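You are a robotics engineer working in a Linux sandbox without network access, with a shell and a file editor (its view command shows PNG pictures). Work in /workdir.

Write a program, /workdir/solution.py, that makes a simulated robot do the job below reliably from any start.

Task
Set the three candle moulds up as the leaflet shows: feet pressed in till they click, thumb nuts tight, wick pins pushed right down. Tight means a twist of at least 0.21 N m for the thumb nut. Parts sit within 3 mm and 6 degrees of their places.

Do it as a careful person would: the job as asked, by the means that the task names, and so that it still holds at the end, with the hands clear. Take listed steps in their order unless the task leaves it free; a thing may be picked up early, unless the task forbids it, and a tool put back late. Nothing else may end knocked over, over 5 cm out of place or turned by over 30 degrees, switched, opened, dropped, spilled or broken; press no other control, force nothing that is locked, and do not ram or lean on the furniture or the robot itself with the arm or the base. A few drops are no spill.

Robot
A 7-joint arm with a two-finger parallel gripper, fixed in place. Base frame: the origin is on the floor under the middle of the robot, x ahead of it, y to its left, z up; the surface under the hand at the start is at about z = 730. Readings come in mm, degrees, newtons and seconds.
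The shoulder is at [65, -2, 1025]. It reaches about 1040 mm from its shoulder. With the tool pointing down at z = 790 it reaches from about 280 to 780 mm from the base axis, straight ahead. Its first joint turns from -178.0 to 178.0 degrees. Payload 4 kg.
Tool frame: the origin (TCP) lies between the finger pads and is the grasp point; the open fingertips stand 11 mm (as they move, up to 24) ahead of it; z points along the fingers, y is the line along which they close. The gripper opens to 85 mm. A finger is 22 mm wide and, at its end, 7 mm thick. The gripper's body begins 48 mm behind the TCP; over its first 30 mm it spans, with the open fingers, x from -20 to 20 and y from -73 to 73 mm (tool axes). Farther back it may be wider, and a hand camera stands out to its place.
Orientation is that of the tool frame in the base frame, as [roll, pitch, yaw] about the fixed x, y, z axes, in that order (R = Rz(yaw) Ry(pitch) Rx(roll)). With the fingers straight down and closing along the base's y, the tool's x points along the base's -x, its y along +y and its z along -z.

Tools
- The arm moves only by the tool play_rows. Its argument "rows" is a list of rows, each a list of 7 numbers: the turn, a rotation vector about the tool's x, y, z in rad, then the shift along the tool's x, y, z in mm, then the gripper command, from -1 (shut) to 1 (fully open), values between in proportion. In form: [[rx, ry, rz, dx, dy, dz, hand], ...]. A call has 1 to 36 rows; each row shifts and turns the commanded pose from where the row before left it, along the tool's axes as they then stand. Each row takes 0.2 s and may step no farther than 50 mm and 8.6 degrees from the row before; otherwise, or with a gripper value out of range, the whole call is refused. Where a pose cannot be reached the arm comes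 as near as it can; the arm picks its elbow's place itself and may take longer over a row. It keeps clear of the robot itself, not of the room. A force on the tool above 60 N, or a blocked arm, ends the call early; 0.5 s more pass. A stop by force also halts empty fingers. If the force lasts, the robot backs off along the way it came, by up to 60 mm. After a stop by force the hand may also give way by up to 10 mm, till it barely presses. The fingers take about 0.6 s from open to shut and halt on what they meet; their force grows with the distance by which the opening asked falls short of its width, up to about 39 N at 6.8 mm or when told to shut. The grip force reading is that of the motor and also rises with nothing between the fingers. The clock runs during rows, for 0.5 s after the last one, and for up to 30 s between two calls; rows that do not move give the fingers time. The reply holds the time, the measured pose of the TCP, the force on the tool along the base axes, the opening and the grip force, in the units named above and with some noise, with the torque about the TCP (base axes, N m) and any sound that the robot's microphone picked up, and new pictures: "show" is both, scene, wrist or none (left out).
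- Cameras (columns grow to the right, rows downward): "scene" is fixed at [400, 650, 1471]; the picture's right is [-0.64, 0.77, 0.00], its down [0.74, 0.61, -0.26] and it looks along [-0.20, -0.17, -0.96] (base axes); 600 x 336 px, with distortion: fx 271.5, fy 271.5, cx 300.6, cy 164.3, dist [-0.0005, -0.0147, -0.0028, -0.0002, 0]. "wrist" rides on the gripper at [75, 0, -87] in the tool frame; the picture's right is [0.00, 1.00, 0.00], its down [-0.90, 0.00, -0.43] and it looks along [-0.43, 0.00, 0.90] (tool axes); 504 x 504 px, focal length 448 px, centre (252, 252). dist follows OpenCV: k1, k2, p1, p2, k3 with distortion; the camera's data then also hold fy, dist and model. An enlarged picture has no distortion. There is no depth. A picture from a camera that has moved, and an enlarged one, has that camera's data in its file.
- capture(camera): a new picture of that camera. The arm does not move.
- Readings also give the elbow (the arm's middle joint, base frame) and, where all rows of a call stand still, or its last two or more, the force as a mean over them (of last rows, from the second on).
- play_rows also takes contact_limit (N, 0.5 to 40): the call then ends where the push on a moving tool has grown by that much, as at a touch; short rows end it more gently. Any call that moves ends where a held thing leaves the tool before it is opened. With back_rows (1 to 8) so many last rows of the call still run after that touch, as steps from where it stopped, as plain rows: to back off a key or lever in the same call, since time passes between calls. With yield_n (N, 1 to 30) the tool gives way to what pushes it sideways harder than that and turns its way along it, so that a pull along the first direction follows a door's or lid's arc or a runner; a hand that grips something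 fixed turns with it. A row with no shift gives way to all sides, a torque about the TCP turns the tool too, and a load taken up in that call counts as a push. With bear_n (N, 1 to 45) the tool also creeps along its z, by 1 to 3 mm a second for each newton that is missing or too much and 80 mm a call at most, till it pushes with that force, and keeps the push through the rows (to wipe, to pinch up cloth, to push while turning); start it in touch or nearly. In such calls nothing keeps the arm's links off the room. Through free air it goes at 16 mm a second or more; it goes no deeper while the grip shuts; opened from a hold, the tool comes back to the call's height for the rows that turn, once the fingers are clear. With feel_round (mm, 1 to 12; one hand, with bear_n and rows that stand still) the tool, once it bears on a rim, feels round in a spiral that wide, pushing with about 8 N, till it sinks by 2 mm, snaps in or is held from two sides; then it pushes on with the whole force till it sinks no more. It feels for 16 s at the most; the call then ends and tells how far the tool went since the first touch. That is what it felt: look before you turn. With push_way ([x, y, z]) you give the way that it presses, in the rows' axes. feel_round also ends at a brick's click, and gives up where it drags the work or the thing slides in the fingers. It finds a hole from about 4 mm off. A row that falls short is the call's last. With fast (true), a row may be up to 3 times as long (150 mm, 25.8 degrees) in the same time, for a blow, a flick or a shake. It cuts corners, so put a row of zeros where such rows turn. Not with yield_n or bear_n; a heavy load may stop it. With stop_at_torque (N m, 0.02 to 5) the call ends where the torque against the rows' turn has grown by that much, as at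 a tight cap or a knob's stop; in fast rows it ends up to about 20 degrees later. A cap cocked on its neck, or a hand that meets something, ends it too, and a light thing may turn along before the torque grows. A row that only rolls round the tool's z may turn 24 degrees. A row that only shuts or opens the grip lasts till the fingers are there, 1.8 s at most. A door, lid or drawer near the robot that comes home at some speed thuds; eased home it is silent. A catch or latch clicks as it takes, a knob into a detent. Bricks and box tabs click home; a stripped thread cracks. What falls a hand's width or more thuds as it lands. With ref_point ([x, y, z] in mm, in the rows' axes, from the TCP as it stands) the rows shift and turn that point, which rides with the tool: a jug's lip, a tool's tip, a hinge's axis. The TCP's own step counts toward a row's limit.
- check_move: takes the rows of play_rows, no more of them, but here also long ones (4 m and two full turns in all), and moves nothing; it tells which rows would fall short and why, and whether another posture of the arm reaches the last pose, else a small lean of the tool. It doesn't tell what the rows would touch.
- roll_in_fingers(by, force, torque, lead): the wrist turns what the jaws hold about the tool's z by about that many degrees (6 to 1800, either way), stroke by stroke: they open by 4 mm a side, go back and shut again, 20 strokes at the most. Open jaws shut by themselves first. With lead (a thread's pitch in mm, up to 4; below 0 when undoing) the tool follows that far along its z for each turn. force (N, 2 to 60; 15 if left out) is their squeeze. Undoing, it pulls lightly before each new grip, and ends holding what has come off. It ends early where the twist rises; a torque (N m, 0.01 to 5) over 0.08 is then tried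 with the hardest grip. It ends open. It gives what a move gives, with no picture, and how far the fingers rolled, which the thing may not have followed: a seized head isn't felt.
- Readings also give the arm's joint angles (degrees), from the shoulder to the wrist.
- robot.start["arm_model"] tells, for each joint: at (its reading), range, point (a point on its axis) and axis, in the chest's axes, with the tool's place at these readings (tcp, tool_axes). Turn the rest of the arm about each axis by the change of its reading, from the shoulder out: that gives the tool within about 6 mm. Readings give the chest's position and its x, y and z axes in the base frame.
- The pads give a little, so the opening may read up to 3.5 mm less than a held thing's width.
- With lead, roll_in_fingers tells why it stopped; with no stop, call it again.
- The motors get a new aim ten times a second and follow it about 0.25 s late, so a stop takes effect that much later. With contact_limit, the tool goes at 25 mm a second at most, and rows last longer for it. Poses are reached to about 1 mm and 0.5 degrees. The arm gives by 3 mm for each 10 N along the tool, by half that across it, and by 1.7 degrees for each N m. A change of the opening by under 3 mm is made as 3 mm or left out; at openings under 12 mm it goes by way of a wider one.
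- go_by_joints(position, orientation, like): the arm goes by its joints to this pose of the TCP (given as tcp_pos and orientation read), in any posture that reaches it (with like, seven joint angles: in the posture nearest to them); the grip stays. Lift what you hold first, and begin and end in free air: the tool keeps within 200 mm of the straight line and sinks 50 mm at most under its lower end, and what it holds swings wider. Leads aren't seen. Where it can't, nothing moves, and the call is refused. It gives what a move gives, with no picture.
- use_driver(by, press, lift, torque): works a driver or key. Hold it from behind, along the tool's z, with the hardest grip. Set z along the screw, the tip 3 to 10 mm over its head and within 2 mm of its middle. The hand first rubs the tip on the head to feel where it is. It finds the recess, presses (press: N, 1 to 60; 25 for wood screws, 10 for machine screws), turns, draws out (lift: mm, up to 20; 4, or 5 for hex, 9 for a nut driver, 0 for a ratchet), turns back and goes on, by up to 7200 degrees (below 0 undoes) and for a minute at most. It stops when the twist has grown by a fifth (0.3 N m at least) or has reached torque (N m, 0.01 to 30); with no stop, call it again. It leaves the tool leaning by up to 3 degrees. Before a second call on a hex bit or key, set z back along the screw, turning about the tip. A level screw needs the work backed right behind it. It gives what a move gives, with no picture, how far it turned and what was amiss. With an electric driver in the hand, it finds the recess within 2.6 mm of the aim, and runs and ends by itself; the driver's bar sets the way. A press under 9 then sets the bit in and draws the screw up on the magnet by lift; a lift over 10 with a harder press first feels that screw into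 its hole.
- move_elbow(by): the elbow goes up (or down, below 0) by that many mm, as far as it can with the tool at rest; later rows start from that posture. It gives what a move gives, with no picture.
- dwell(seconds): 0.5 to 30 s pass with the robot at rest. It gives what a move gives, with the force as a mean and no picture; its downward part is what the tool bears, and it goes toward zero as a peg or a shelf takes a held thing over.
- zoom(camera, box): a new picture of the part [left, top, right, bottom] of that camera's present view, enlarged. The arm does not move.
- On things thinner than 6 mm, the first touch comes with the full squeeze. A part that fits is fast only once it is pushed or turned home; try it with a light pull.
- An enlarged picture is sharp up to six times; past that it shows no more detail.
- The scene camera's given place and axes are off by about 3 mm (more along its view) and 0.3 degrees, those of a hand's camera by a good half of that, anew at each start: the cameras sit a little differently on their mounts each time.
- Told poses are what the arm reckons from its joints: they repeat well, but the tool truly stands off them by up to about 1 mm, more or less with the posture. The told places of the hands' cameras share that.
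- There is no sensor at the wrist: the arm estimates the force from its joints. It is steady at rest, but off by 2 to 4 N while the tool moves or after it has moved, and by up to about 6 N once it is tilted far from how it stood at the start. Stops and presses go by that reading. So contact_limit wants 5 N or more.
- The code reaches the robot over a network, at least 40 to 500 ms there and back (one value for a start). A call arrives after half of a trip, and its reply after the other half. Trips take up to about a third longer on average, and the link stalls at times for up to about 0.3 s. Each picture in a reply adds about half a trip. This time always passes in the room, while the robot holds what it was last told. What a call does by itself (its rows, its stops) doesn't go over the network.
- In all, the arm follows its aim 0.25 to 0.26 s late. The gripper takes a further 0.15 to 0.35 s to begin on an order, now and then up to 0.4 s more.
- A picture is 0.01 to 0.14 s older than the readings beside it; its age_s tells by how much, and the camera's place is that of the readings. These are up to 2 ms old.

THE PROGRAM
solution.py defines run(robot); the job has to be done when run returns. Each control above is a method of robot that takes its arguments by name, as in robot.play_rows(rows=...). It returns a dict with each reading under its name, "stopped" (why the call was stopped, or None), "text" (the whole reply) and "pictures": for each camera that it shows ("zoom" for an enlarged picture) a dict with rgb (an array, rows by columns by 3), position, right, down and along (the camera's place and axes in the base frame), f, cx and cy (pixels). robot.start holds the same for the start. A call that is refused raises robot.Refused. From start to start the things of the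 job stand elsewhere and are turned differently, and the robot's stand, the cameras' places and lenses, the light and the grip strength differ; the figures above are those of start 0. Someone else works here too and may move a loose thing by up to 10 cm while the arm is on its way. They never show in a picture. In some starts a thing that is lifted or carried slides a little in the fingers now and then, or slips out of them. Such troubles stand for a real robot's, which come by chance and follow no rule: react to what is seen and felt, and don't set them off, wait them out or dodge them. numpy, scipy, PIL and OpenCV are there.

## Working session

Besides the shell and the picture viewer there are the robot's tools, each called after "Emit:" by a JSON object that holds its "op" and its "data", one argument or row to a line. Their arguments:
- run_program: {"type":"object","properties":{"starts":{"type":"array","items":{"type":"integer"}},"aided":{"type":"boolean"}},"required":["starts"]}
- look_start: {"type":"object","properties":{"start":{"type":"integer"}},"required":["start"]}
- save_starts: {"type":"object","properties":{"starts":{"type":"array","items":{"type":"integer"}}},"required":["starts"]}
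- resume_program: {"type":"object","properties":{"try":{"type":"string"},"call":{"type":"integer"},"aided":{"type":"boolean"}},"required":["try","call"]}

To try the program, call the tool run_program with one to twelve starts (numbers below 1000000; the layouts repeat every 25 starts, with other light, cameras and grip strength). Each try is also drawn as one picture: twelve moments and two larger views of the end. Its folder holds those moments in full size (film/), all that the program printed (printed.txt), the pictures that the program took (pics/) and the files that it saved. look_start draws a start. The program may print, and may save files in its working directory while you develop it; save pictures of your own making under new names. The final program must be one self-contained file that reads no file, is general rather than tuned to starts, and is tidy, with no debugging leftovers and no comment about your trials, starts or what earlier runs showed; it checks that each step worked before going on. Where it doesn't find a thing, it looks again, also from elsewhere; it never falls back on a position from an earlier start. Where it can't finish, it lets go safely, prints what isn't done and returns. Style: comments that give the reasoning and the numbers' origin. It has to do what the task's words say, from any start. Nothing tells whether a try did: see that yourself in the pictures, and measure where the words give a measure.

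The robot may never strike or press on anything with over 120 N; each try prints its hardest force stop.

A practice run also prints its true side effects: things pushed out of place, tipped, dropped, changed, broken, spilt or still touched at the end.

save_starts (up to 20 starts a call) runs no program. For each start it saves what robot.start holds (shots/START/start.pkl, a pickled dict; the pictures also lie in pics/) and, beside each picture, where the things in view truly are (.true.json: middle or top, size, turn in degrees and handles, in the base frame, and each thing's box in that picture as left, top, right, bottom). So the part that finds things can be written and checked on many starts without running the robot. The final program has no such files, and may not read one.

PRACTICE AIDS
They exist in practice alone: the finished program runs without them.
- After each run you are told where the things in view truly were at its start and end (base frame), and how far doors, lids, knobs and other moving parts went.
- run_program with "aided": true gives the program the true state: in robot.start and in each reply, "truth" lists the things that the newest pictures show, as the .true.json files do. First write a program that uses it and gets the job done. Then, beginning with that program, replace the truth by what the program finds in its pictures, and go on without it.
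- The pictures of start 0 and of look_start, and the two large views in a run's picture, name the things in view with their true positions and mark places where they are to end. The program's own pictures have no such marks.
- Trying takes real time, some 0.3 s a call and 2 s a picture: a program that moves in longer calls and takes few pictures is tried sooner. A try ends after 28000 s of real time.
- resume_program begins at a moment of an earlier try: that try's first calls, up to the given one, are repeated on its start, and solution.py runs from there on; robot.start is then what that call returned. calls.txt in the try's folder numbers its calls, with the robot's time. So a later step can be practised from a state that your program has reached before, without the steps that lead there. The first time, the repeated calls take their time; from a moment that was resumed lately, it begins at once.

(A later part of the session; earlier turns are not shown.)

Emit:
{"op": "run_program", "data": {
  "starts": [211,227,220,237,203,204,205,206,208,210,216,221],
  "aided": true
}}

```text
start 211: the program ran to its end; ended at 1654 s after 779 calls; force stops 0; side effects: none; picture: runs/047_start211/film.png
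truly, at the start (base frame, mm): square mould tube middle [531.0, 86.0, 779.0], turned -61.0 degrees; wick pin middle [554.0, 430.0, 799.0], turned -90.0 degrees; round mould tube middle [276.0, 209.0, 779.0], turned -161.0 degrees; wick pin middle [554.0, 371.0, 799.0], turned -90.0 degrees; six-sided mould tube middle [267.0, 112.0, 779.0], turned -145.0 degrees; wick pin middle [554.0, 309.0, 799.0], turned -90.0 degrees; wick bridge middle [354.0, 201.0, 746.0], turned 85.0 degrees; square mould foot middle [437.0, 634.0, 753.0], turned 31.0 degrees; round mould foot middle [554.0, 606.0, 753.0], turned -91.0 degrees; six-sided mould foot middle [253.0, 626.0, 753.0], turned 134.0 degrees; thumb nut middle [259.0, 462.0, 747.0], turned 2.0 degrees; thumb nut middle [242.0, 305.0, 742.0], turned 4.0 degrees
truly, at the end (base frame, mm): square mould tube middle [450.0, 445.0, 808.0], turned 90.0 degrees; wick pin middle [449.0, 371.0, 822.0], turned 81.0 degrees; round mould tube middle [451.0, 370.0, 808.0], turned 174.0 degrees; wick pin middle [451.0, 445.0, 822.0], turned -85.0 degrees; six-sided mould tube middle [450.0, 295.0, 808.0], turned 150.0 degrees; wick pin middle [450.0, 295.0, 822.0], turned -101.0 degrees; wick bridge middle [450.0, 370.0, 855.0], turned 90.0 degrees; square mould foot middle [451.0, 445.0, 765.0], turned 89.0 degrees; round mould foot middle [450.0, 370.0, 765.0], turned -48.0 degrees; six-sided mould foot middle [450.0, 295.0, 765.0], turned -91.0 degrees; thumb nut middle [451.0, 494.0, 870.0], turned 13.0 degrees; thumb nut middle [450.0, 246.0, 870.0], turned -175.0 degrees; mould base plate middle [450.0, 370.0, 809.0], turned -90.0 degrees; candle mould board middle [420.0, 370.0, 754.0], turned -90.0 degrees; candle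 mould leaflet middle [738.0, 419.0, 863.0], turned -87.0 degrees; candle tin lid middle [680.0, 110.0, 737.0], turned -90.0 degrees
Trouble: the six-sided foot slipped out.
Trouble: the six-sided tube slipped out.
Trouble: the thumb nut slipped out.
Trouble: the wick pin slipped out.
The moulds are set up.

start 227: the program ran to its end; ended at 1535 s after 663 calls; force stops 0; side effects: none; picture: runs/047_start227/film.png
truly, at the start (base frame, mm): square mould tube middle [340.0, 17.0, 751.0], turned -162.0 degrees; wick pin middle [554.0, 430.0, 799.0], turned -90.0 degrees; round mould tube middle [419.0, 169.0, 779.0], turned 166.0 degrees; wick pin middle [554.0, 371.0, 799.0], turned -90.0 degrees; six-sided mould tube middle [257.0, 309.0, 779.0], turned -74.0 degrees; wick pin middle [554.0, 309.0, 799.0], turned -90.0 degrees; wick bridge middle [348.0, 370.0, 746.0], turned -90.0 degrees; square mould foot middle [442.0, 557.0, 753.0], turned -54.0 degrees; round mould foot middle [443.0, 652.0, 753.0], turned -156.0 degrees; six-sided mould foot middle [360.0, 643.0, 753.0], turned -107.0 degrees; thumb nut middle [242.0, 466.0, 742.0], turned -110.0 degrees; thumb nut middle [259.0, 216.0, 747.0], turned -90.0 degrees
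truly, at the end (base frame, mm): square mould tube middle [451.0, 445.0, 808.0], turned -90.0 degrees; wick pin middle [451.0, 445.0, 822.0], turned -86.0 degrees; round mould tube middle [451.0, 370.0, 808.0], turned -124.0 degrees; wick pin middle [451.0, 369.0, 822.0], turned 67.0 degrees; six-sided mould tube middle [450.0, 295.0, 808.0], turned 90.0 degrees; wick pin middle [451.0, 294.0, 822.0], turned -69.0 degrees; wick bridge middle [450.0, 369.0, 855.0], turned -90.0 degrees; square mould foot middle [451.0, 445.0, 765.0], turned -91.0 degrees; round mould foot middle [450.0, 370.0, 765.0], turned -114.0 degrees; six-sided mould foot middle [450.0, 295.0, 765.0], turned 30.0 degrees; thumb nut middle [450.0, 246.0, 870.0], turned -167.0 degrees; thumb nut middle [451.0, 494.0, 870.0], turned -42.0 degrees; mould base plate middle [450.0, 370.0, 809.0], turned -90.0 degrees; candle mould board middle [420.0, 370.0, 754.0], turned -90.0 degrees; candle mould leaflet middle [768.0, 379.0, 863.0], turned -85.0 degrees; candle tin lid middle [680.0, 110.0, 737.0], turned -90.0 degrees
Trouble: the six-sided foot slipped out.
Trouble: the six-sided tube slipped out.
Trouble: the thumb nut slipped out.
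The moulds are set up.

start 220: the program ran to its end; ended at 1463 s after 934 calls; force stops 0; side effects: none; picture: runs/047_start220/film.png
truly, at the start (base frame, mm): square mould tube middle [534.0, 328.0, 779.0], turned -69.0 degrees; round mould tube middle [687.0, 340.0, 754.0], turned 89.0 degrees; six-sided mould tube middle [652.0, 664.0, 754.0], turned 131.0 degrees; wick bridge middle [330.0, 398.0, 746.0], turned 0.0 degrees; square mould foot middle [122.0, 510.0, 753.0], turned 156.0 degrees; round mould foot middle [198.0, 326.0, 753.0], turned -99.0 degrees; six-sided mould foot middle [106.0, 587.0, 753.0], turned -180.0 degrees; thumb nut middle [286.0, 331.0, 747.0], turned -64.0 degrees; thumb nut middle [476.0, 309.0, 747.0], turned -93.0 degrees
truly, at the end (base frame, mm): square mould tube middle [534.0, 328.0, 779.0], turned -69.0 degrees; round mould tube middle [687.0, 340.0, 754.0], turned 89.0 degrees; six-sided mould tube middle [652.0, 665.0, 754.0], turned 131.0 degrees; wick bridge middle [330.0, 398.0, 746.0], turned 0.0 degrees; square mould foot middle [89.0, 452.0, 753.0], turned 105.0 degrees; round mould foot middle [330.0, 500.0, 765.0], turned -6.0 degrees; six-sided mould foot middle [405.0, 500.0, 765.0], turned 121.0 degrees; thumb nut middle [286.0, 331.0, 747.0], turned -64.0 degrees; thumb nut middle [476.0, 309.0, 747.0], turned -93.0 degrees; mould base plate middle [330.0, 500.0, 809.0], turned 0.0 degrees; candle mould board middle [330.0, 470.0, 754.0], turned 0.0 degrees
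Trouble: the square foot doesn't stand up.
Trouble: the square foot doesn't stand up.
Trouble: the square foot doesn't stand up.
Trouble: the square foot doesn't stand up.
Trouble: the square foot doesn't stand up.
Trouble: the square foot doesn't stand up.
Trouble: the square foot doesn't stand up.
Trouble: the square foot doesn't stand up.
Not done. Still left: 1 square foot to fit, 1 square tube to fit, 1 round tube to fit, 1 six-sided tube to fit, 1 bridge to fit, 2 thumb nuts to fit, 3 wick pins to fit, the thumb nuts to tighten.

start 237: the program ran to its end; ended at 1480 s after 714 calls; force stops 0; side effects: none; picture: runs/047_start237/film.png
truly, at the start (base frame, mm): square mould tube middle [533.0, 154.0, 779.0], turned 37.0 degrees; wick pin middle [554.0, 480.0, 799.0], turned -90.0 degrees; round mould tube middle [289.0, 434.0, 779.0], turned -176.0 degrees; wick pin middle [554.0, 421.0, 799.0], turned -90.0 degrees; six-sided mould tube middle [326.0, 231.0, 779.0], turned 129.0 degrees; wick pin middle [554.0, 359.0, 799.0], turned -90.0 degrees; wick bridge middle [352.0, 438.0, 746.0], turned 85.0 degrees; square mould foot middle [451.0, 667.0, 753.0], turned -13.0 degrees; round mould foot middle [560.0, 650.0, 753.0], turned -15.0 degrees; six-sided mould foot middle [273.0, 641.0, 753.0], turned -62.0 degrees; thumb nut middle [296.0, 520.0, 747.0], turned 151.0 degrees; thumb nut middle [252.0, 332.0, 747.0], turned 75.0 degrees; mould base plate middle [450.0, 420.0, 809.0], turned -90.0 degrees; candle mould board middle [420.0, 420.0, 754.0], turned -90.0 degrees; candle mould leaflet middle [758.0, 436.0, 863.0], turned -81.0 degrees; candle tin lid middle [680.0, 160.0, 737.0], turned -90.0 degrees
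truly, at the end (base frame, mm): square mould tube middle [451.0, 495.0, 808.0], turned 90.0 degrees; wick pin middle [452.0, 233.0, 744.0], turned 61.0 degrees; round mould tube middle [451.0, 421.0, 808.0], turned -91.0 degrees; wick pin middle [450.0, 495.0, 822.0], turned -86.0 degrees; six-sided mould tube middle [450.0, 345.0, 808.0], turned -150.0 degrees; wick pin middle [450.0, 345.0, 822.0], turned 67.0 degrees; wick bridge middle [450.0, 419.0, 855.0], turned 90.0 degrees; square mould foot middle [451.0, 495.0, 765.0], turned -1.0 degrees; round mould foot middle [450.0, 420.0, 765.0], turned 32.0 degrees; six-sided mould foot middle [450.0, 345.0, 765.0], turned -151.0 degrees; thumb nut middle [451.0, 544.0, 870.0], turned 7.0 degrees; thumb nut middle [450.0, 296.0, 870.0], turned 165.0 degrees; mould base plate middle [450.0, 420.0, 809.0], turned -90.0 degrees; candle mould board middle [420.0, 420.0, 754.0], turned -90.0 degrees; candle tin lid middle [680.0, 160.0, 737.0], turned -90.0 degrees
Trouble: the round foot slipped out.
Trouble: the round tube slipped out.
Trouble: the round tube slipped out.
Trouble: the thumb nut slipped out.
Trouble: the wick pin slipped out.
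Trouble: there is no room to take the wick pin.
Trouble: there is no room to take the wick pin.
Trouble: there is no room to take the wick pin.
Trouble: there is no room to take the wick pin.
Trouble: there is no room to take the wick pin.
Trouble: the fingers didn't get the wick pin.
Trouble: there is no room to take the wick pin.
Not done. Still left: 1 wick pin to fit.

start 203: the program ran to its end; ended at 554 s after 293 calls; force stops 0; side effects: none; picture: runs/047_start203/film.png
truly, at the start (base frame, mm): square mould tube middle [363.0, 38.0, 779.0], turned 63.0 degrees; wick pin middle [604.0, 380.0, 799.0], turned -90.0 degrees; round mould tube middle [313.0, 158.0, 779.0], turned 29.0 degrees; wick pin middle [604.0, 321.0, 799.0], turned -90.0 degrees; six-sided mould tube middle [533.0, 113.0, 779.0], turned 108.0 degrees; wick pin middle [604.0, 259.0, 799.0], turned -90.0 degrees; wick bridge middle [398.0, 320.0, 746.0], turned -90.0 degrees; square mould foot middle [304.0, 622.0, 751.0], turned 35.0 degrees; round mould foot middle [309.0, 454.0, 753.0], turned 140.0 degrees; six-sided mould foot middle [550.0, 575.0, 753.0], turned -165.0 degrees; thumb nut middle [335.0, 390.0, 747.0], turned -90.0 degrees; thumb nut middle [309.0, 227.0, 747.0], turned -132.0 degrees; leaf cloth middle [634.0, -112.0, 751.0], its own corners [[535.0, -100.0, 740.0], [623.0, -79.0, 731.0], [789.0, -49.0, 740.0], [634.0, -222.0, 732.0]], 28% lying open; candle tin lid middle [730.0, 60.0, 737.0], turned -90.0 degrees; gift candle tin middle [820.0, 60.0, 752.0], turned -90.0 degrees
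truly, at the end (base frame, mm): square mould tube middle [501.0, 395.0, 808.0], turned 90.0 degrees; wick pin middle [604.0, 380.0, 799.0], turned -90.0 degrees; round mould tube middle [500.0, 320.0, 808.0], turned 121.0 degrees; wick pin middle [604.0, 321.0, 799.0], turned -90.0 degrees; six-sided mould tube middle [500.0, 245.0, 808.0], turned 150.0 degrees; wick pin middle [604.0, 259.0, 799.0], turned -90.0 degrees; wick bridge middle [501.0, 246.0, 878.0], turned -91.0 degrees; square mould foot middle [500.0, 395.0, 765.0], turned 1.0 degrees; round mould foot middle [500.0, 320.0, 765.0], turned 172.0 degrees; six-sided mould foot middle [500.0, 245.0, 765.0], turned 90.0 degrees; thumb nut middle [335.0, 390.0, 747.0], turned -90.0 degrees; thumb nut middle [309.0, 227.0, 747.0], turned -132.0 degrees; mould base plate middle [500.0, 320.0, 809.0], turned -90.0 degrees; candle mould board middle [470.0, 320.0, 754.0], turned -90.0 degrees; candle mould leaflet middle [796.0, 356.0, 863.0], turned -79.0 degrees; candle tin lid middle [730.0, 60.0, 737.0], turned -90.0 degrees
Trouble: the bridge slipped out.
Trouble: the bridge doesn't go in.
Trouble: there is no room to set the bridge down.
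Trouble: there is no room to set the bridge down.
Trouble: there is no room to set the bridge down.
Trouble: there is no room to set the bridge down.
Trouble: there is no room to set the bridge down.
Trouble: there is no room to set the bridge down.
Not done. Still left: 1 bridge to fit, 2 thumb nuts to fit, 3 wick pins to fit, the thumb nuts to tighten.

start 204: the program ran to its end; ended at 1799 s after 1058 calls; force stops 0; side effects: none; picture: runs/047_start204/film.png
truly, at the start (base frame, mm): square mould tube middle [602.0, 177.0, 777.0], turned -138.0 degrees; wick pin middle [554.0, 480.0, 799.0], turned -90.0 degrees; round mould tube middle [318.0, 160.0, 779.0], turned 14.0 degrees; wick pin middle [554.0, 421.0, 799.0], turned -90.0 degrees; six-sided mould tube middle [263.0, 280.0, 779.0], turned -61.0 degrees; wick pin middle [554.0, 359.0, 799.0], turned -90.0 degrees; wick bridge middle [348.0, 420.0, 746.0], turned -90.0 degrees; square mould foot middle [474.0, 622.0, 753.0], turned 53.0 degrees; round mould foot middle [565.0, 688.0, 753.0], turned 7.0 degrees; six-sided mould foot middle [342.0, 640.0, 753.0], turned 149.0 degrees; thumb nut middle [253.0, 517.0, 747.0], turned 70.0 degrees; thumb nut middle [253.0, 350.0, 747.0], turned 130.0 degrees
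truly, at the end (base frame, mm): square mould tube middle [450.0, 495.0, 808.0], turned 0.0 degrees; wick pin middle [450.0, 420.0, 822.0], turned -74.0 degrees; round mould tube middle [450.0, 420.0, 808.0], turned 104.0 degrees; wick pin middle [451.0, 496.0, 822.0], turned -85.0 degrees; six-sided mould tube middle [450.0, 345.0, 808.0], turned 30.0 degrees; wick pin middle [406.0, 194.0, 744.0], turned 62.0 degrees; wick bridge middle [450.0, 420.0, 855.0], turned -90.0 degrees; square mould foot middle [451.0, 495.0, 765.0], turned 90.0 degrees; round mould foot middle [450.0, 420.0, 765.0], turned -172.0 degrees; six-sided mould foot middle [450.0, 345.0, 765.0], turned -90.0 degrees; thumb nut middle [451.0, 544.0, 870.0], turned 138.0 degrees; thumb nut middle [450.0, 296.0, 870.0], turned 52.0 degrees; mould base plate middle [450.0, 420.0, 809.0], turned -90.0 degrees; candle mould board middle [420.0, 420.0, 754.0], turned -90.0 degrees
Trouble: the square foot slipped out.
Trouble: the round tube slipped out.
Trouble: the thumb nut slipped out.
Trouble: the wick pin slipped out.
Trouble: the wick pin doesn't go in.
Trouble: the wick pin doesn't go in.
Trouble: the wick pin doesn't go in.
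Trouble: the wick pin doesn't go in.
Trouble: the wick pin doesn't go in.
Trouble: the wick pin doesn't go in.
Trouble: the wick pin doesn't go in.
Not done. Still left: 1 wick pin to fit.

start 205: the program ran to its end; ended at 1461 s after 685 calls; force stops 0; side effects: none; picture: runs/047_start205/film.png
truly, at the start (base frame, mm): square mould tube middle [655.0, 120.0, 751.0], turned 109.0 degrees; wick pin middle [554.0, 380.0, 799.0], turned -90.0 degrees; round mould tube middle [267.0, 118.0, 779.0], turned -173.0 degrees; wick pin middle [554.0, 321.0, 799.0], turned -90.0 degrees; six-sided mould tube middle [294.0, 354.0, 779.0], turned -79.0 degrees; wick pin middle [554.0, 259.0, 799.0], turned -90.0 degrees; wick bridge middle [348.0, 320.0, 746.0], turned -90.0 degrees; square mould foot middle [433.0, 622.0, 750.0], turned -77.0 degrees; round mould foot middle [483.0, 521.0, 753.0], turned -159.0 degrees; six-sided mould foot middle [324.0, 518.0, 753.0], turned -147.0 degrees; thumb nut middle [295.0, 432.0, 747.0], turned -76.0 degrees; thumb nut middle [299.0, 277.0, 747.0], turned 9.0 degrees; candle mould board middle [420.0, 320.0, 754.0], turned -90.0 degrees; mould base plate middle [450.0, 320.0, 809.0], turned -90.0 degrees
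truly, at the end (base frame, mm): square mould tube middle [451.0, 395.0, 808.0], turned 90.0 degrees; wick pin middle [451.0, 319.0, 822.0], turned -88.0 degrees; round mould tube middle [451.0, 319.0, 808.0], turned -83.0 degrees; wick pin middle [451.0, 394.0, 822.0], turned -78.0 degrees; six-sided mould tube middle [450.0, 244.0, 808.0], turned -30.0 degrees; wick pin middle [450.0, 244.0, 822.0], turned -92.0 degrees; wick bridge middle [451.0, 319.0, 855.0], turned -90.0 degrees; square mould foot middle [450.0, 395.0, 765.0], turned 0.0 degrees; round mould foot middle [450.0, 320.0, 765.0], turned -109.0 degrees; six-sided mould foot middle [450.0, 245.0, 765.0], turned -150.0 degrees; thumb nut middle [450.0, 196.0, 870.0], turned -88.0 degrees; thumb nut middle [451.0, 444.0, 870.0], turned -9.0 degrees; mould base plate middle [450.0, 320.0, 809.0], turned -90.0 degrees; candle mould board middle [420.0, 320.0, 754.0], turned -90.0 degrees; candle mould leaflet middle [729.0, 392.0, 863.0], turned -89.0 degrees; candle tin lid middle [680.0, 60.0, 737.0], turned -90.0 degrees
Trouble: the six-sided foot slipped out.
Trouble: the bridge slipped out.
Trouble: the fingers didn't get the thumb nut.
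Trouble: the wick pin slipped out.
The moulds are set up.

start 206: the program ran to its end; ended at 609 s after 328 calls; force stops 0; side effects: none; picture: runs/047_start206/film.png
truly, at the start (base frame, mm): square mould tube middle [458.0, 220.0, 779.0], turned -82.0 degrees; wick pin middle [554.0, 480.0, 799.0], turned -90.0 degrees; round mould tube middle [275.0, 257.0, 779.0], turned -83.0 degrees; wick pin middle [554.0, 421.0, 799.0], turned -90.0 degrees; six-sided mould tube middle [387.0, 191.0, 779.0], turned 176.0 degrees; wick pin middle [554.0, 359.0, 799.0], turned -90.0 degrees; wick bridge middle [348.0, 420.0, 746.0], turned -90.0 degrees; square mould foot middle [427.0, 606.0, 753.0], turned 83.0 degrees; round mould foot middle [566.0, 655.0, 753.0], turned 28.0 degrees; six-sided mould foot middle [293.0, 723.0, 750.0], turned -104.0 degrees; thumb nut middle [302.0, 564.0, 747.0], turned 151.0 degrees; thumb nut middle [240.0, 356.0, 740.0], turned 119.0 degrees; leaf cloth middle [584.0, -12.0, 751.0], its own corners [[485.0, 0.0, 740.0], [573.0, 21.0, 731.0], [739.0, 51.0, 740.0], [584.0, -122.0, 732.0]], 28% lying open; candle tin lid middle [680.0, 160.0, 737.0], turned -90.0 degrees; gift candle tin middle [770.0, 160.0, 752.0], turned -90.0 degrees
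truly, at the end (base frame, mm): square mould tube middle [450.0, 495.0, 808.0], turned 0.0 degrees; wick pin middle [554.0, 480.0, 799.0], turned -90.0 degrees; round mould tube middle [450.0, 420.0, 808.0], turned 6.0 degrees; wick pin middle [554.0, 421.0, 799.0], turned -90.0 degrees; six-sided mould tube middle [450.0, 345.0, 808.0], turned -90.0 degrees; wick pin middle [554.0, 359.0, 799.0], turned -90.0 degrees; wick bridge middle [383.0, 421.0, 746.0], turned -91.0 degrees; square mould foot middle [450.0, 495.0, 765.0], turned 180.0 degrees; round mould foot middle [450.0, 420.0, 765.0], turned 52.0 degrees; six-sided mould foot middle [450.0, 345.0, 765.0], turned 90.0 degrees; thumb nut middle [302.0, 564.0, 747.0], turned 151.0 degrees; thumb nut middle [240.0, 356.0, 740.0], turned 119.0 degrees; mould base plate middle [450.0, 420.0, 809.0], turned -90.0 degrees; candle mould board middle [420.0, 420.0, 754.0], turned -90.0 degrees
Trouble: the round foot slipped out.
Trouble: the square tube slipped out.
Trouble: the bridge slipped out.
Trouble: there is no room to take the bridge.
Trouble: there is no room to take the bridge.
Trouble: there is no room to take the bridge.
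Trouble: there is no room to take the bridge.
Trouble: there is no room to take the bridge.
Trouble: there is no room to take the bridge.
Trouble: there is no room to take the bridge.
Not done. Still left: 1 bridge to fit, 2 thumb nuts to fit, 3 wick pins to fit, the thumb nuts to tighten.

start 208: the program ran to its end; ended at 510 s after 281 calls; force stops 0; side effects: none; picture: runs/047_start208/film.png
truly, at the start (base frame, mm): square mould tube middle [622.0, 143.0, 779.0], turned 145.0 degrees; wick pin middle [604.0, 430.0, 799.0], turned -90.0 degrees; round mould tube middle [392.0, 170.0, 779.0], turned -46.0 degrees; wick pin middle [604.0, 371.0, 799.0], turned -90.0 degrees; six-sided mould tube middle [360.0, 91.0, 779.0], turned -86.0 degrees; wick pin middle [604.0, 309.0, 799.0], turned -90.0 degrees; wick bridge middle [398.0, 370.0, 746.0], turned -90.0 degrees; square mould foot middle [505.0, 631.0, 753.0], turned -68.0 degrees; round mould foot middle [580.0, 595.0, 753.0], turned -90.0 degrees; six-sided mould foot middle [294.0, 646.0, 752.0], turned -72.0 degrees; thumb nut middle [291.0, 502.0, 740.0], turned -149.0 degrees; thumb nut middle [305.0, 258.0, 747.0], turned 20.0 degrees; candle mould board middle [470.0, 370.0, 754.0], turned -90.0 degrees; mould base plate middle [500.0, 370.0, 809.0], turned -90.0 degrees
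truly, at the end (base frame, mm): square mould tube middle [570.0, 487.0, 760.0], turned -180.0 degrees; wick pin middle [604.0, 429.0, 799.0], turned -91.0 degrees; round mould tube middle [500.0, 370.0, 808.0], turned -138.0 degrees; wick pin middle [604.0, 371.0, 799.0], turned -90.0 degrees; wick bridge middle [398.0, 370.0, 746.0], turned -90.0 degrees; square mould foot middle [500.0, 445.0, 765.0], turned 0.0 degrees; round mould foot middle [500.0, 370.0, 765.0], turned -45.0 degrees; thumb nut middle [291.0, 502.0, 740.0], turned -149.0 degrees; mould base plate middle [500.0, 370.0, 809.0], turned -90.0 degrees; candle mould board middle [470.0, 370.0, 754.0], turned -90.0 degrees; candle mould leaflet middle [808.0, 424.0, 863.0], turned -84.0 degrees
Trouble: the square foot slipped out.
Trouble: the six-sided foot slipped out.
Trouble: the square tube slipped out.
Trouble: there is no room to take the square tube.
Trouble: there is no room to take the square tube.
Trouble: there is no room to take the square tube.
Trouble: there is no room to take the square tube.
Trouble: there is no room to take the square tube.
Trouble: there is no room to take the square tube.
Trouble: there is no room to take the square tube.
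Not done. Still left: 1 square tube to fit, 1 bridge to fit, 2 thumb nuts to fit, 3 wick pins to fit, the thumb nuts to tighten.

start 210: the program ran to its end; ended at 1272 s after 601 calls; force stops 0; side effects: none; picture: runs/047_start210/film.png
truly, at the start (base frame, mm): square mould tube middle [660.0, 156.0, 779.0], turned 160.0 degrees; wick pin middle [654.0, 430.0, 799.0], turned -90.0 degrees; round mould tube middle [403.0, 183.0, 779.0], turned -102.0 degrees; wick pin middle [654.0, 371.0, 799.0], turned -90.0 degrees; six-sided mould tube middle [538.0, 123.0, 779.0], turned 139.0 degrees; wick pin middle [654.0, 309.0, 799.0], turned -90.0 degrees; wick bridge middle [448.0, 370.0, 746.0], turned -90.0 degrees; square mould foot middle [504.0, 630.0, 753.0], turned -33.0 degrees; round mould foot middle [617.0, 577.0, 753.0], turned -139.0 degrees; six-sided mould foot middle [376.0, 569.0, 753.0], turned 57.0 degrees; thumb nut middle [381.0, 411.0, 747.0], turned 139.0 degrees; thumb nut middle [353.0, 238.0, 747.0], turned -84.0 degrees; leaf cloth middle [684.0, -62.0, 751.0], its own corners [[585.0, -51.0, 740.0], [673.0, -29.0, 731.0], [839.0, 1.0, 740.0], [684.0, -172.0, 732.0]], 28% lying open; mould base plate middle [550.0, 370.0, 809.0], turned -90.0 degrees; candle mould board middle [520.0, 370.0, 754.0], turned -90.0 degrees; candle tin lid middle [780.0, 110.0, 737.0], turned -90.0 degrees
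truly, at the end (base frame, mm): square mould tube middle [550.0, 445.0, 808.0], turned -180.0 degrees; wick pin middle [550.0, 369.0, 822.0], turned -112.0 degrees; round mould tube middle [550.0, 370.0, 808.0], turned -22.0 degrees; wick pin middle [621.0, 421.0, 744.0], turned 168.0 degrees; six-sided mould tube middle [550.0, 295.0, 808.0], turned -150.0 degrees; wick pin middle [550.0, 295.0, 822.0], turned -68.0 degrees; wick bridge middle [550.0, 369.0, 855.0], turned -90.0 degrees; square mould foot middle [550.0, 445.0, 765.0], turned 0.0 degrees; round mould foot middle [550.0, 370.0, 765.0], turned -88.0 degrees; six-sided mould foot middle [550.0, 295.0, 765.0], turned -29.0 degrees; thumb nut middle [550.0, 246.0, 870.0], turned 79.0 degrees; thumb nut middle [550.0, 494.0, 870.0], turned -6.0 degrees; mould base plate middle [550.0, 370.0, 809.0], turned -90.0 degrees; candle mould board middle [520.0, 370.0, 754.0], turned -90.0 degrees; candle mould leaflet middle [865.0, 422.0, 863.0], turned -102.0 degrees
Trouble: the round foot slipped out.
Trouble: the wick pin slipped out.
Trouble: there is no room to take the wick pin.
Trouble: there is no room to take the wick pin.
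Trouble: there is no room to take the wick pin.
Trouble: there is no room to take the wick pin.
Trouble: there is no room to take the wick pin.
Trouble: there is no room to take the wick pin.
Trouble: there is no room to take the wick pin.
Not done. Still left: 1 wick pin to fit.

start 216: the program ran to its end; ended at 1414 s after 676 calls; force stops 0; side effects: none; picture: runs/047_start216/film.png
truly, at the start (base frame, mm): square mould tube middle [703.0, -34.0, 777.0], turned -42.0 degrees; wick pin middle [654.0, 280.0, 799.0], turned -90.0 degrees; round mould tube middle [444.0, -61.0, 779.0], turned 44.0 degrees; wick pin middle [654.0, 221.0, 799.0], turned -90.0 degrees; six-sided mould tube middle [481.0, 25.0, 779.0], turned -17.0 degrees; wick pin middle [654.0, 159.0, 799.0], turned -90.0 degrees; wick bridge middle [448.0, 220.0, 746.0], turned -90.0 degrees; square mould foot middle [503.0, 448.0, 753.0], turned -110.0 degrees; round mould foot middle [665.0, 457.0, 753.0], turned 64.0 degrees; six-sided mould foot middle [374.0, 485.0, 753.0], turned 32.0 degrees; thumb nut middle [389.0, 360.0, 747.0], turned 94.0 degrees; thumb nut middle [342.0, 135.0, 742.0], turned -43.0 degrees; candle mould board middle [520.0, 220.0, 754.0], turned -90.0 degrees; mould base plate middle [550.0, 220.0, 809.0], turned -90.0 degrees
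truly, at the end (base frame, mm): square mould tube middle [551.0, 295.0, 808.0], turned -180.0 degrees; wick pin middle [618.0, 228.0, 744.0], turned 4.0 degrees; round mould tube middle [551.0, 220.0, 808.0], turned 86.0 degrees; wick pin middle [551.0, 220.0, 822.0], turned -90.0 degrees; six-sided mould tube middle [550.0, 145.0, 808.0], turned -30.0 degrees; wick pin middle [551.0, 144.0, 822.0], turned -69.0 degrees; wick bridge middle [551.0, 219.0, 855.0], turned -90.0 degrees; square mould foot middle [551.0, 295.0, 765.0], turned -90.0 degrees; round mould foot middle [551.0, 220.0, 765.0], turned 153.0 degrees; six-sided mould foot middle [550.0, 145.0, 765.0], turned 90.0 degrees; thumb nut middle [551.0, 344.0, 870.0], turned 175.0 degrees; thumb nut middle [550.0, 96.0, 870.0], turned -49.0 degrees; mould base plate middle [551.0, 220.0, 809.0], turned -90.0 degrees; candle mould board middle [520.0, 220.0, 754.0], turned -90.0 degrees; candle mould leaflet middle [855.0, 236.0, 863.0], turned -96.0 degrees
Trouble: the square tube slipped out.
Trouble: the thumb nut slipped out.
Trouble: the thumb nut slipped out.
Trouble: the wick pin slipped out.
Trouble: there is no room to take the wick pin.
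Trouble: there is no room to take the wick pin.
Trouble: there is no room to take the wick pin.
Trouble: there is no room to take the wick pin.
Trouble: there is no room to take the wick pin.
Trouble: there is no room to take the wick pin.
Trouble: there is no room to take the wick pin.
Not done. Still left: 1 wick pin to fit.

start 221: the program ran to its end; ended at 1405 s after 702 calls; force stops 0; side effects: none; picture: runs/047_start221/film.png
truly, at the start (base frame, mm): square mould tube middle [485.0, 154.0, 779.0], turned 172.0 degrees; wick pin middle [604.0, 430.0, 799.0], turned -90.0 degrees; round mould tube middle [341.0, 358.0, 779.0], turned -109.0 degrees; wick pin middle [604.0, 371.0, 799.0], turned -90.0 degrees; six-sided mould tube middle [405.0, 24.0, 753.0], turned 177.0 degrees; wick pin middle [604.0, 309.0, 799.0], turned -90.0 degrees; wick bridge middle [398.0, 370.0, 746.0], turned -90.0 degrees; square mould foot middle [492.0, 669.0, 751.0], turned -57.0 degrees; round mould foot middle [622.0, 577.0, 753.0], turned -8.0 degrees; six-sided mould foot middle [318.0, 545.0, 753.0], turned -134.0 degrees; thumb nut middle [332.0, 422.0, 747.0], turned 33.0 degrees; thumb nut middle [319.0, 288.0, 747.0], turned -96.0 degrees; candle mould board middle [470.0, 370.0, 754.0], turned -90.0 degrees; mould base plate middle [500.0, 370.0, 809.0], turned -90.0 degrees
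truly, at the end (base frame, mm): square mould tube middle [501.0, 445.0, 808.0], turned 180.0 degrees; wick pin middle [664.0, 521.0, 735.0], turned -5.0 degrees; round mould tube middle [501.0, 370.0, 808.0], turned -18.0 degrees; wick pin middle [501.0, 444.0, 822.0], turned -86.0 degrees; six-sided mould tube middle [500.0, 295.0, 808.0], turned 30.0 degrees; wick pin middle [501.0, 295.0, 822.0], turned 70.0 degrees; wick bridge middle [501.0, 369.0, 855.0], turned -90.0 degrees; square mould foot middle [501.0, 445.0, 765.0], turned 0.0 degrees; round mould foot middle [501.0, 370.0, 765.0], turned 82.0 degrees; six-sided mould foot middle [500.0, 295.0, 765.0], turned -30.0 degrees; thumb nut middle [500.0, 246.0, 870.0], turned 54.0 degrees; thumb nut middle [501.0, 494.0, 870.0], turned -156.0 degrees; mould base plate middle [501.0, 370.0, 809.0], turned -90.0 degrees; candle mould board middle [470.0, 370.0, 754.0], turned -90.0 degrees; candle mould leaflet middle [800.0, 429.0, 863.0], turned -93.0 degrees
Trouble: the square foot slipped out.
Trouble: the six-sided tube slipped out.
Trouble: the bridge slipped out.
Trouble: the thumb nut slipped out.
Trouble: the wick pin slipped out.
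Trouble: there is no room to take the wick pin.
Trouble: there is no room to take the wick pin.
Trouble: there is no room to take the wick pin.
Trouble: there is no room to take the wick pin.
Trouble: there is no room to take the wick pin.
Trouble: there is no room to take the wick pin.
Trouble: there is no room to take the wick pin.
Not done. Still left: 1 wick pin to fit.
```

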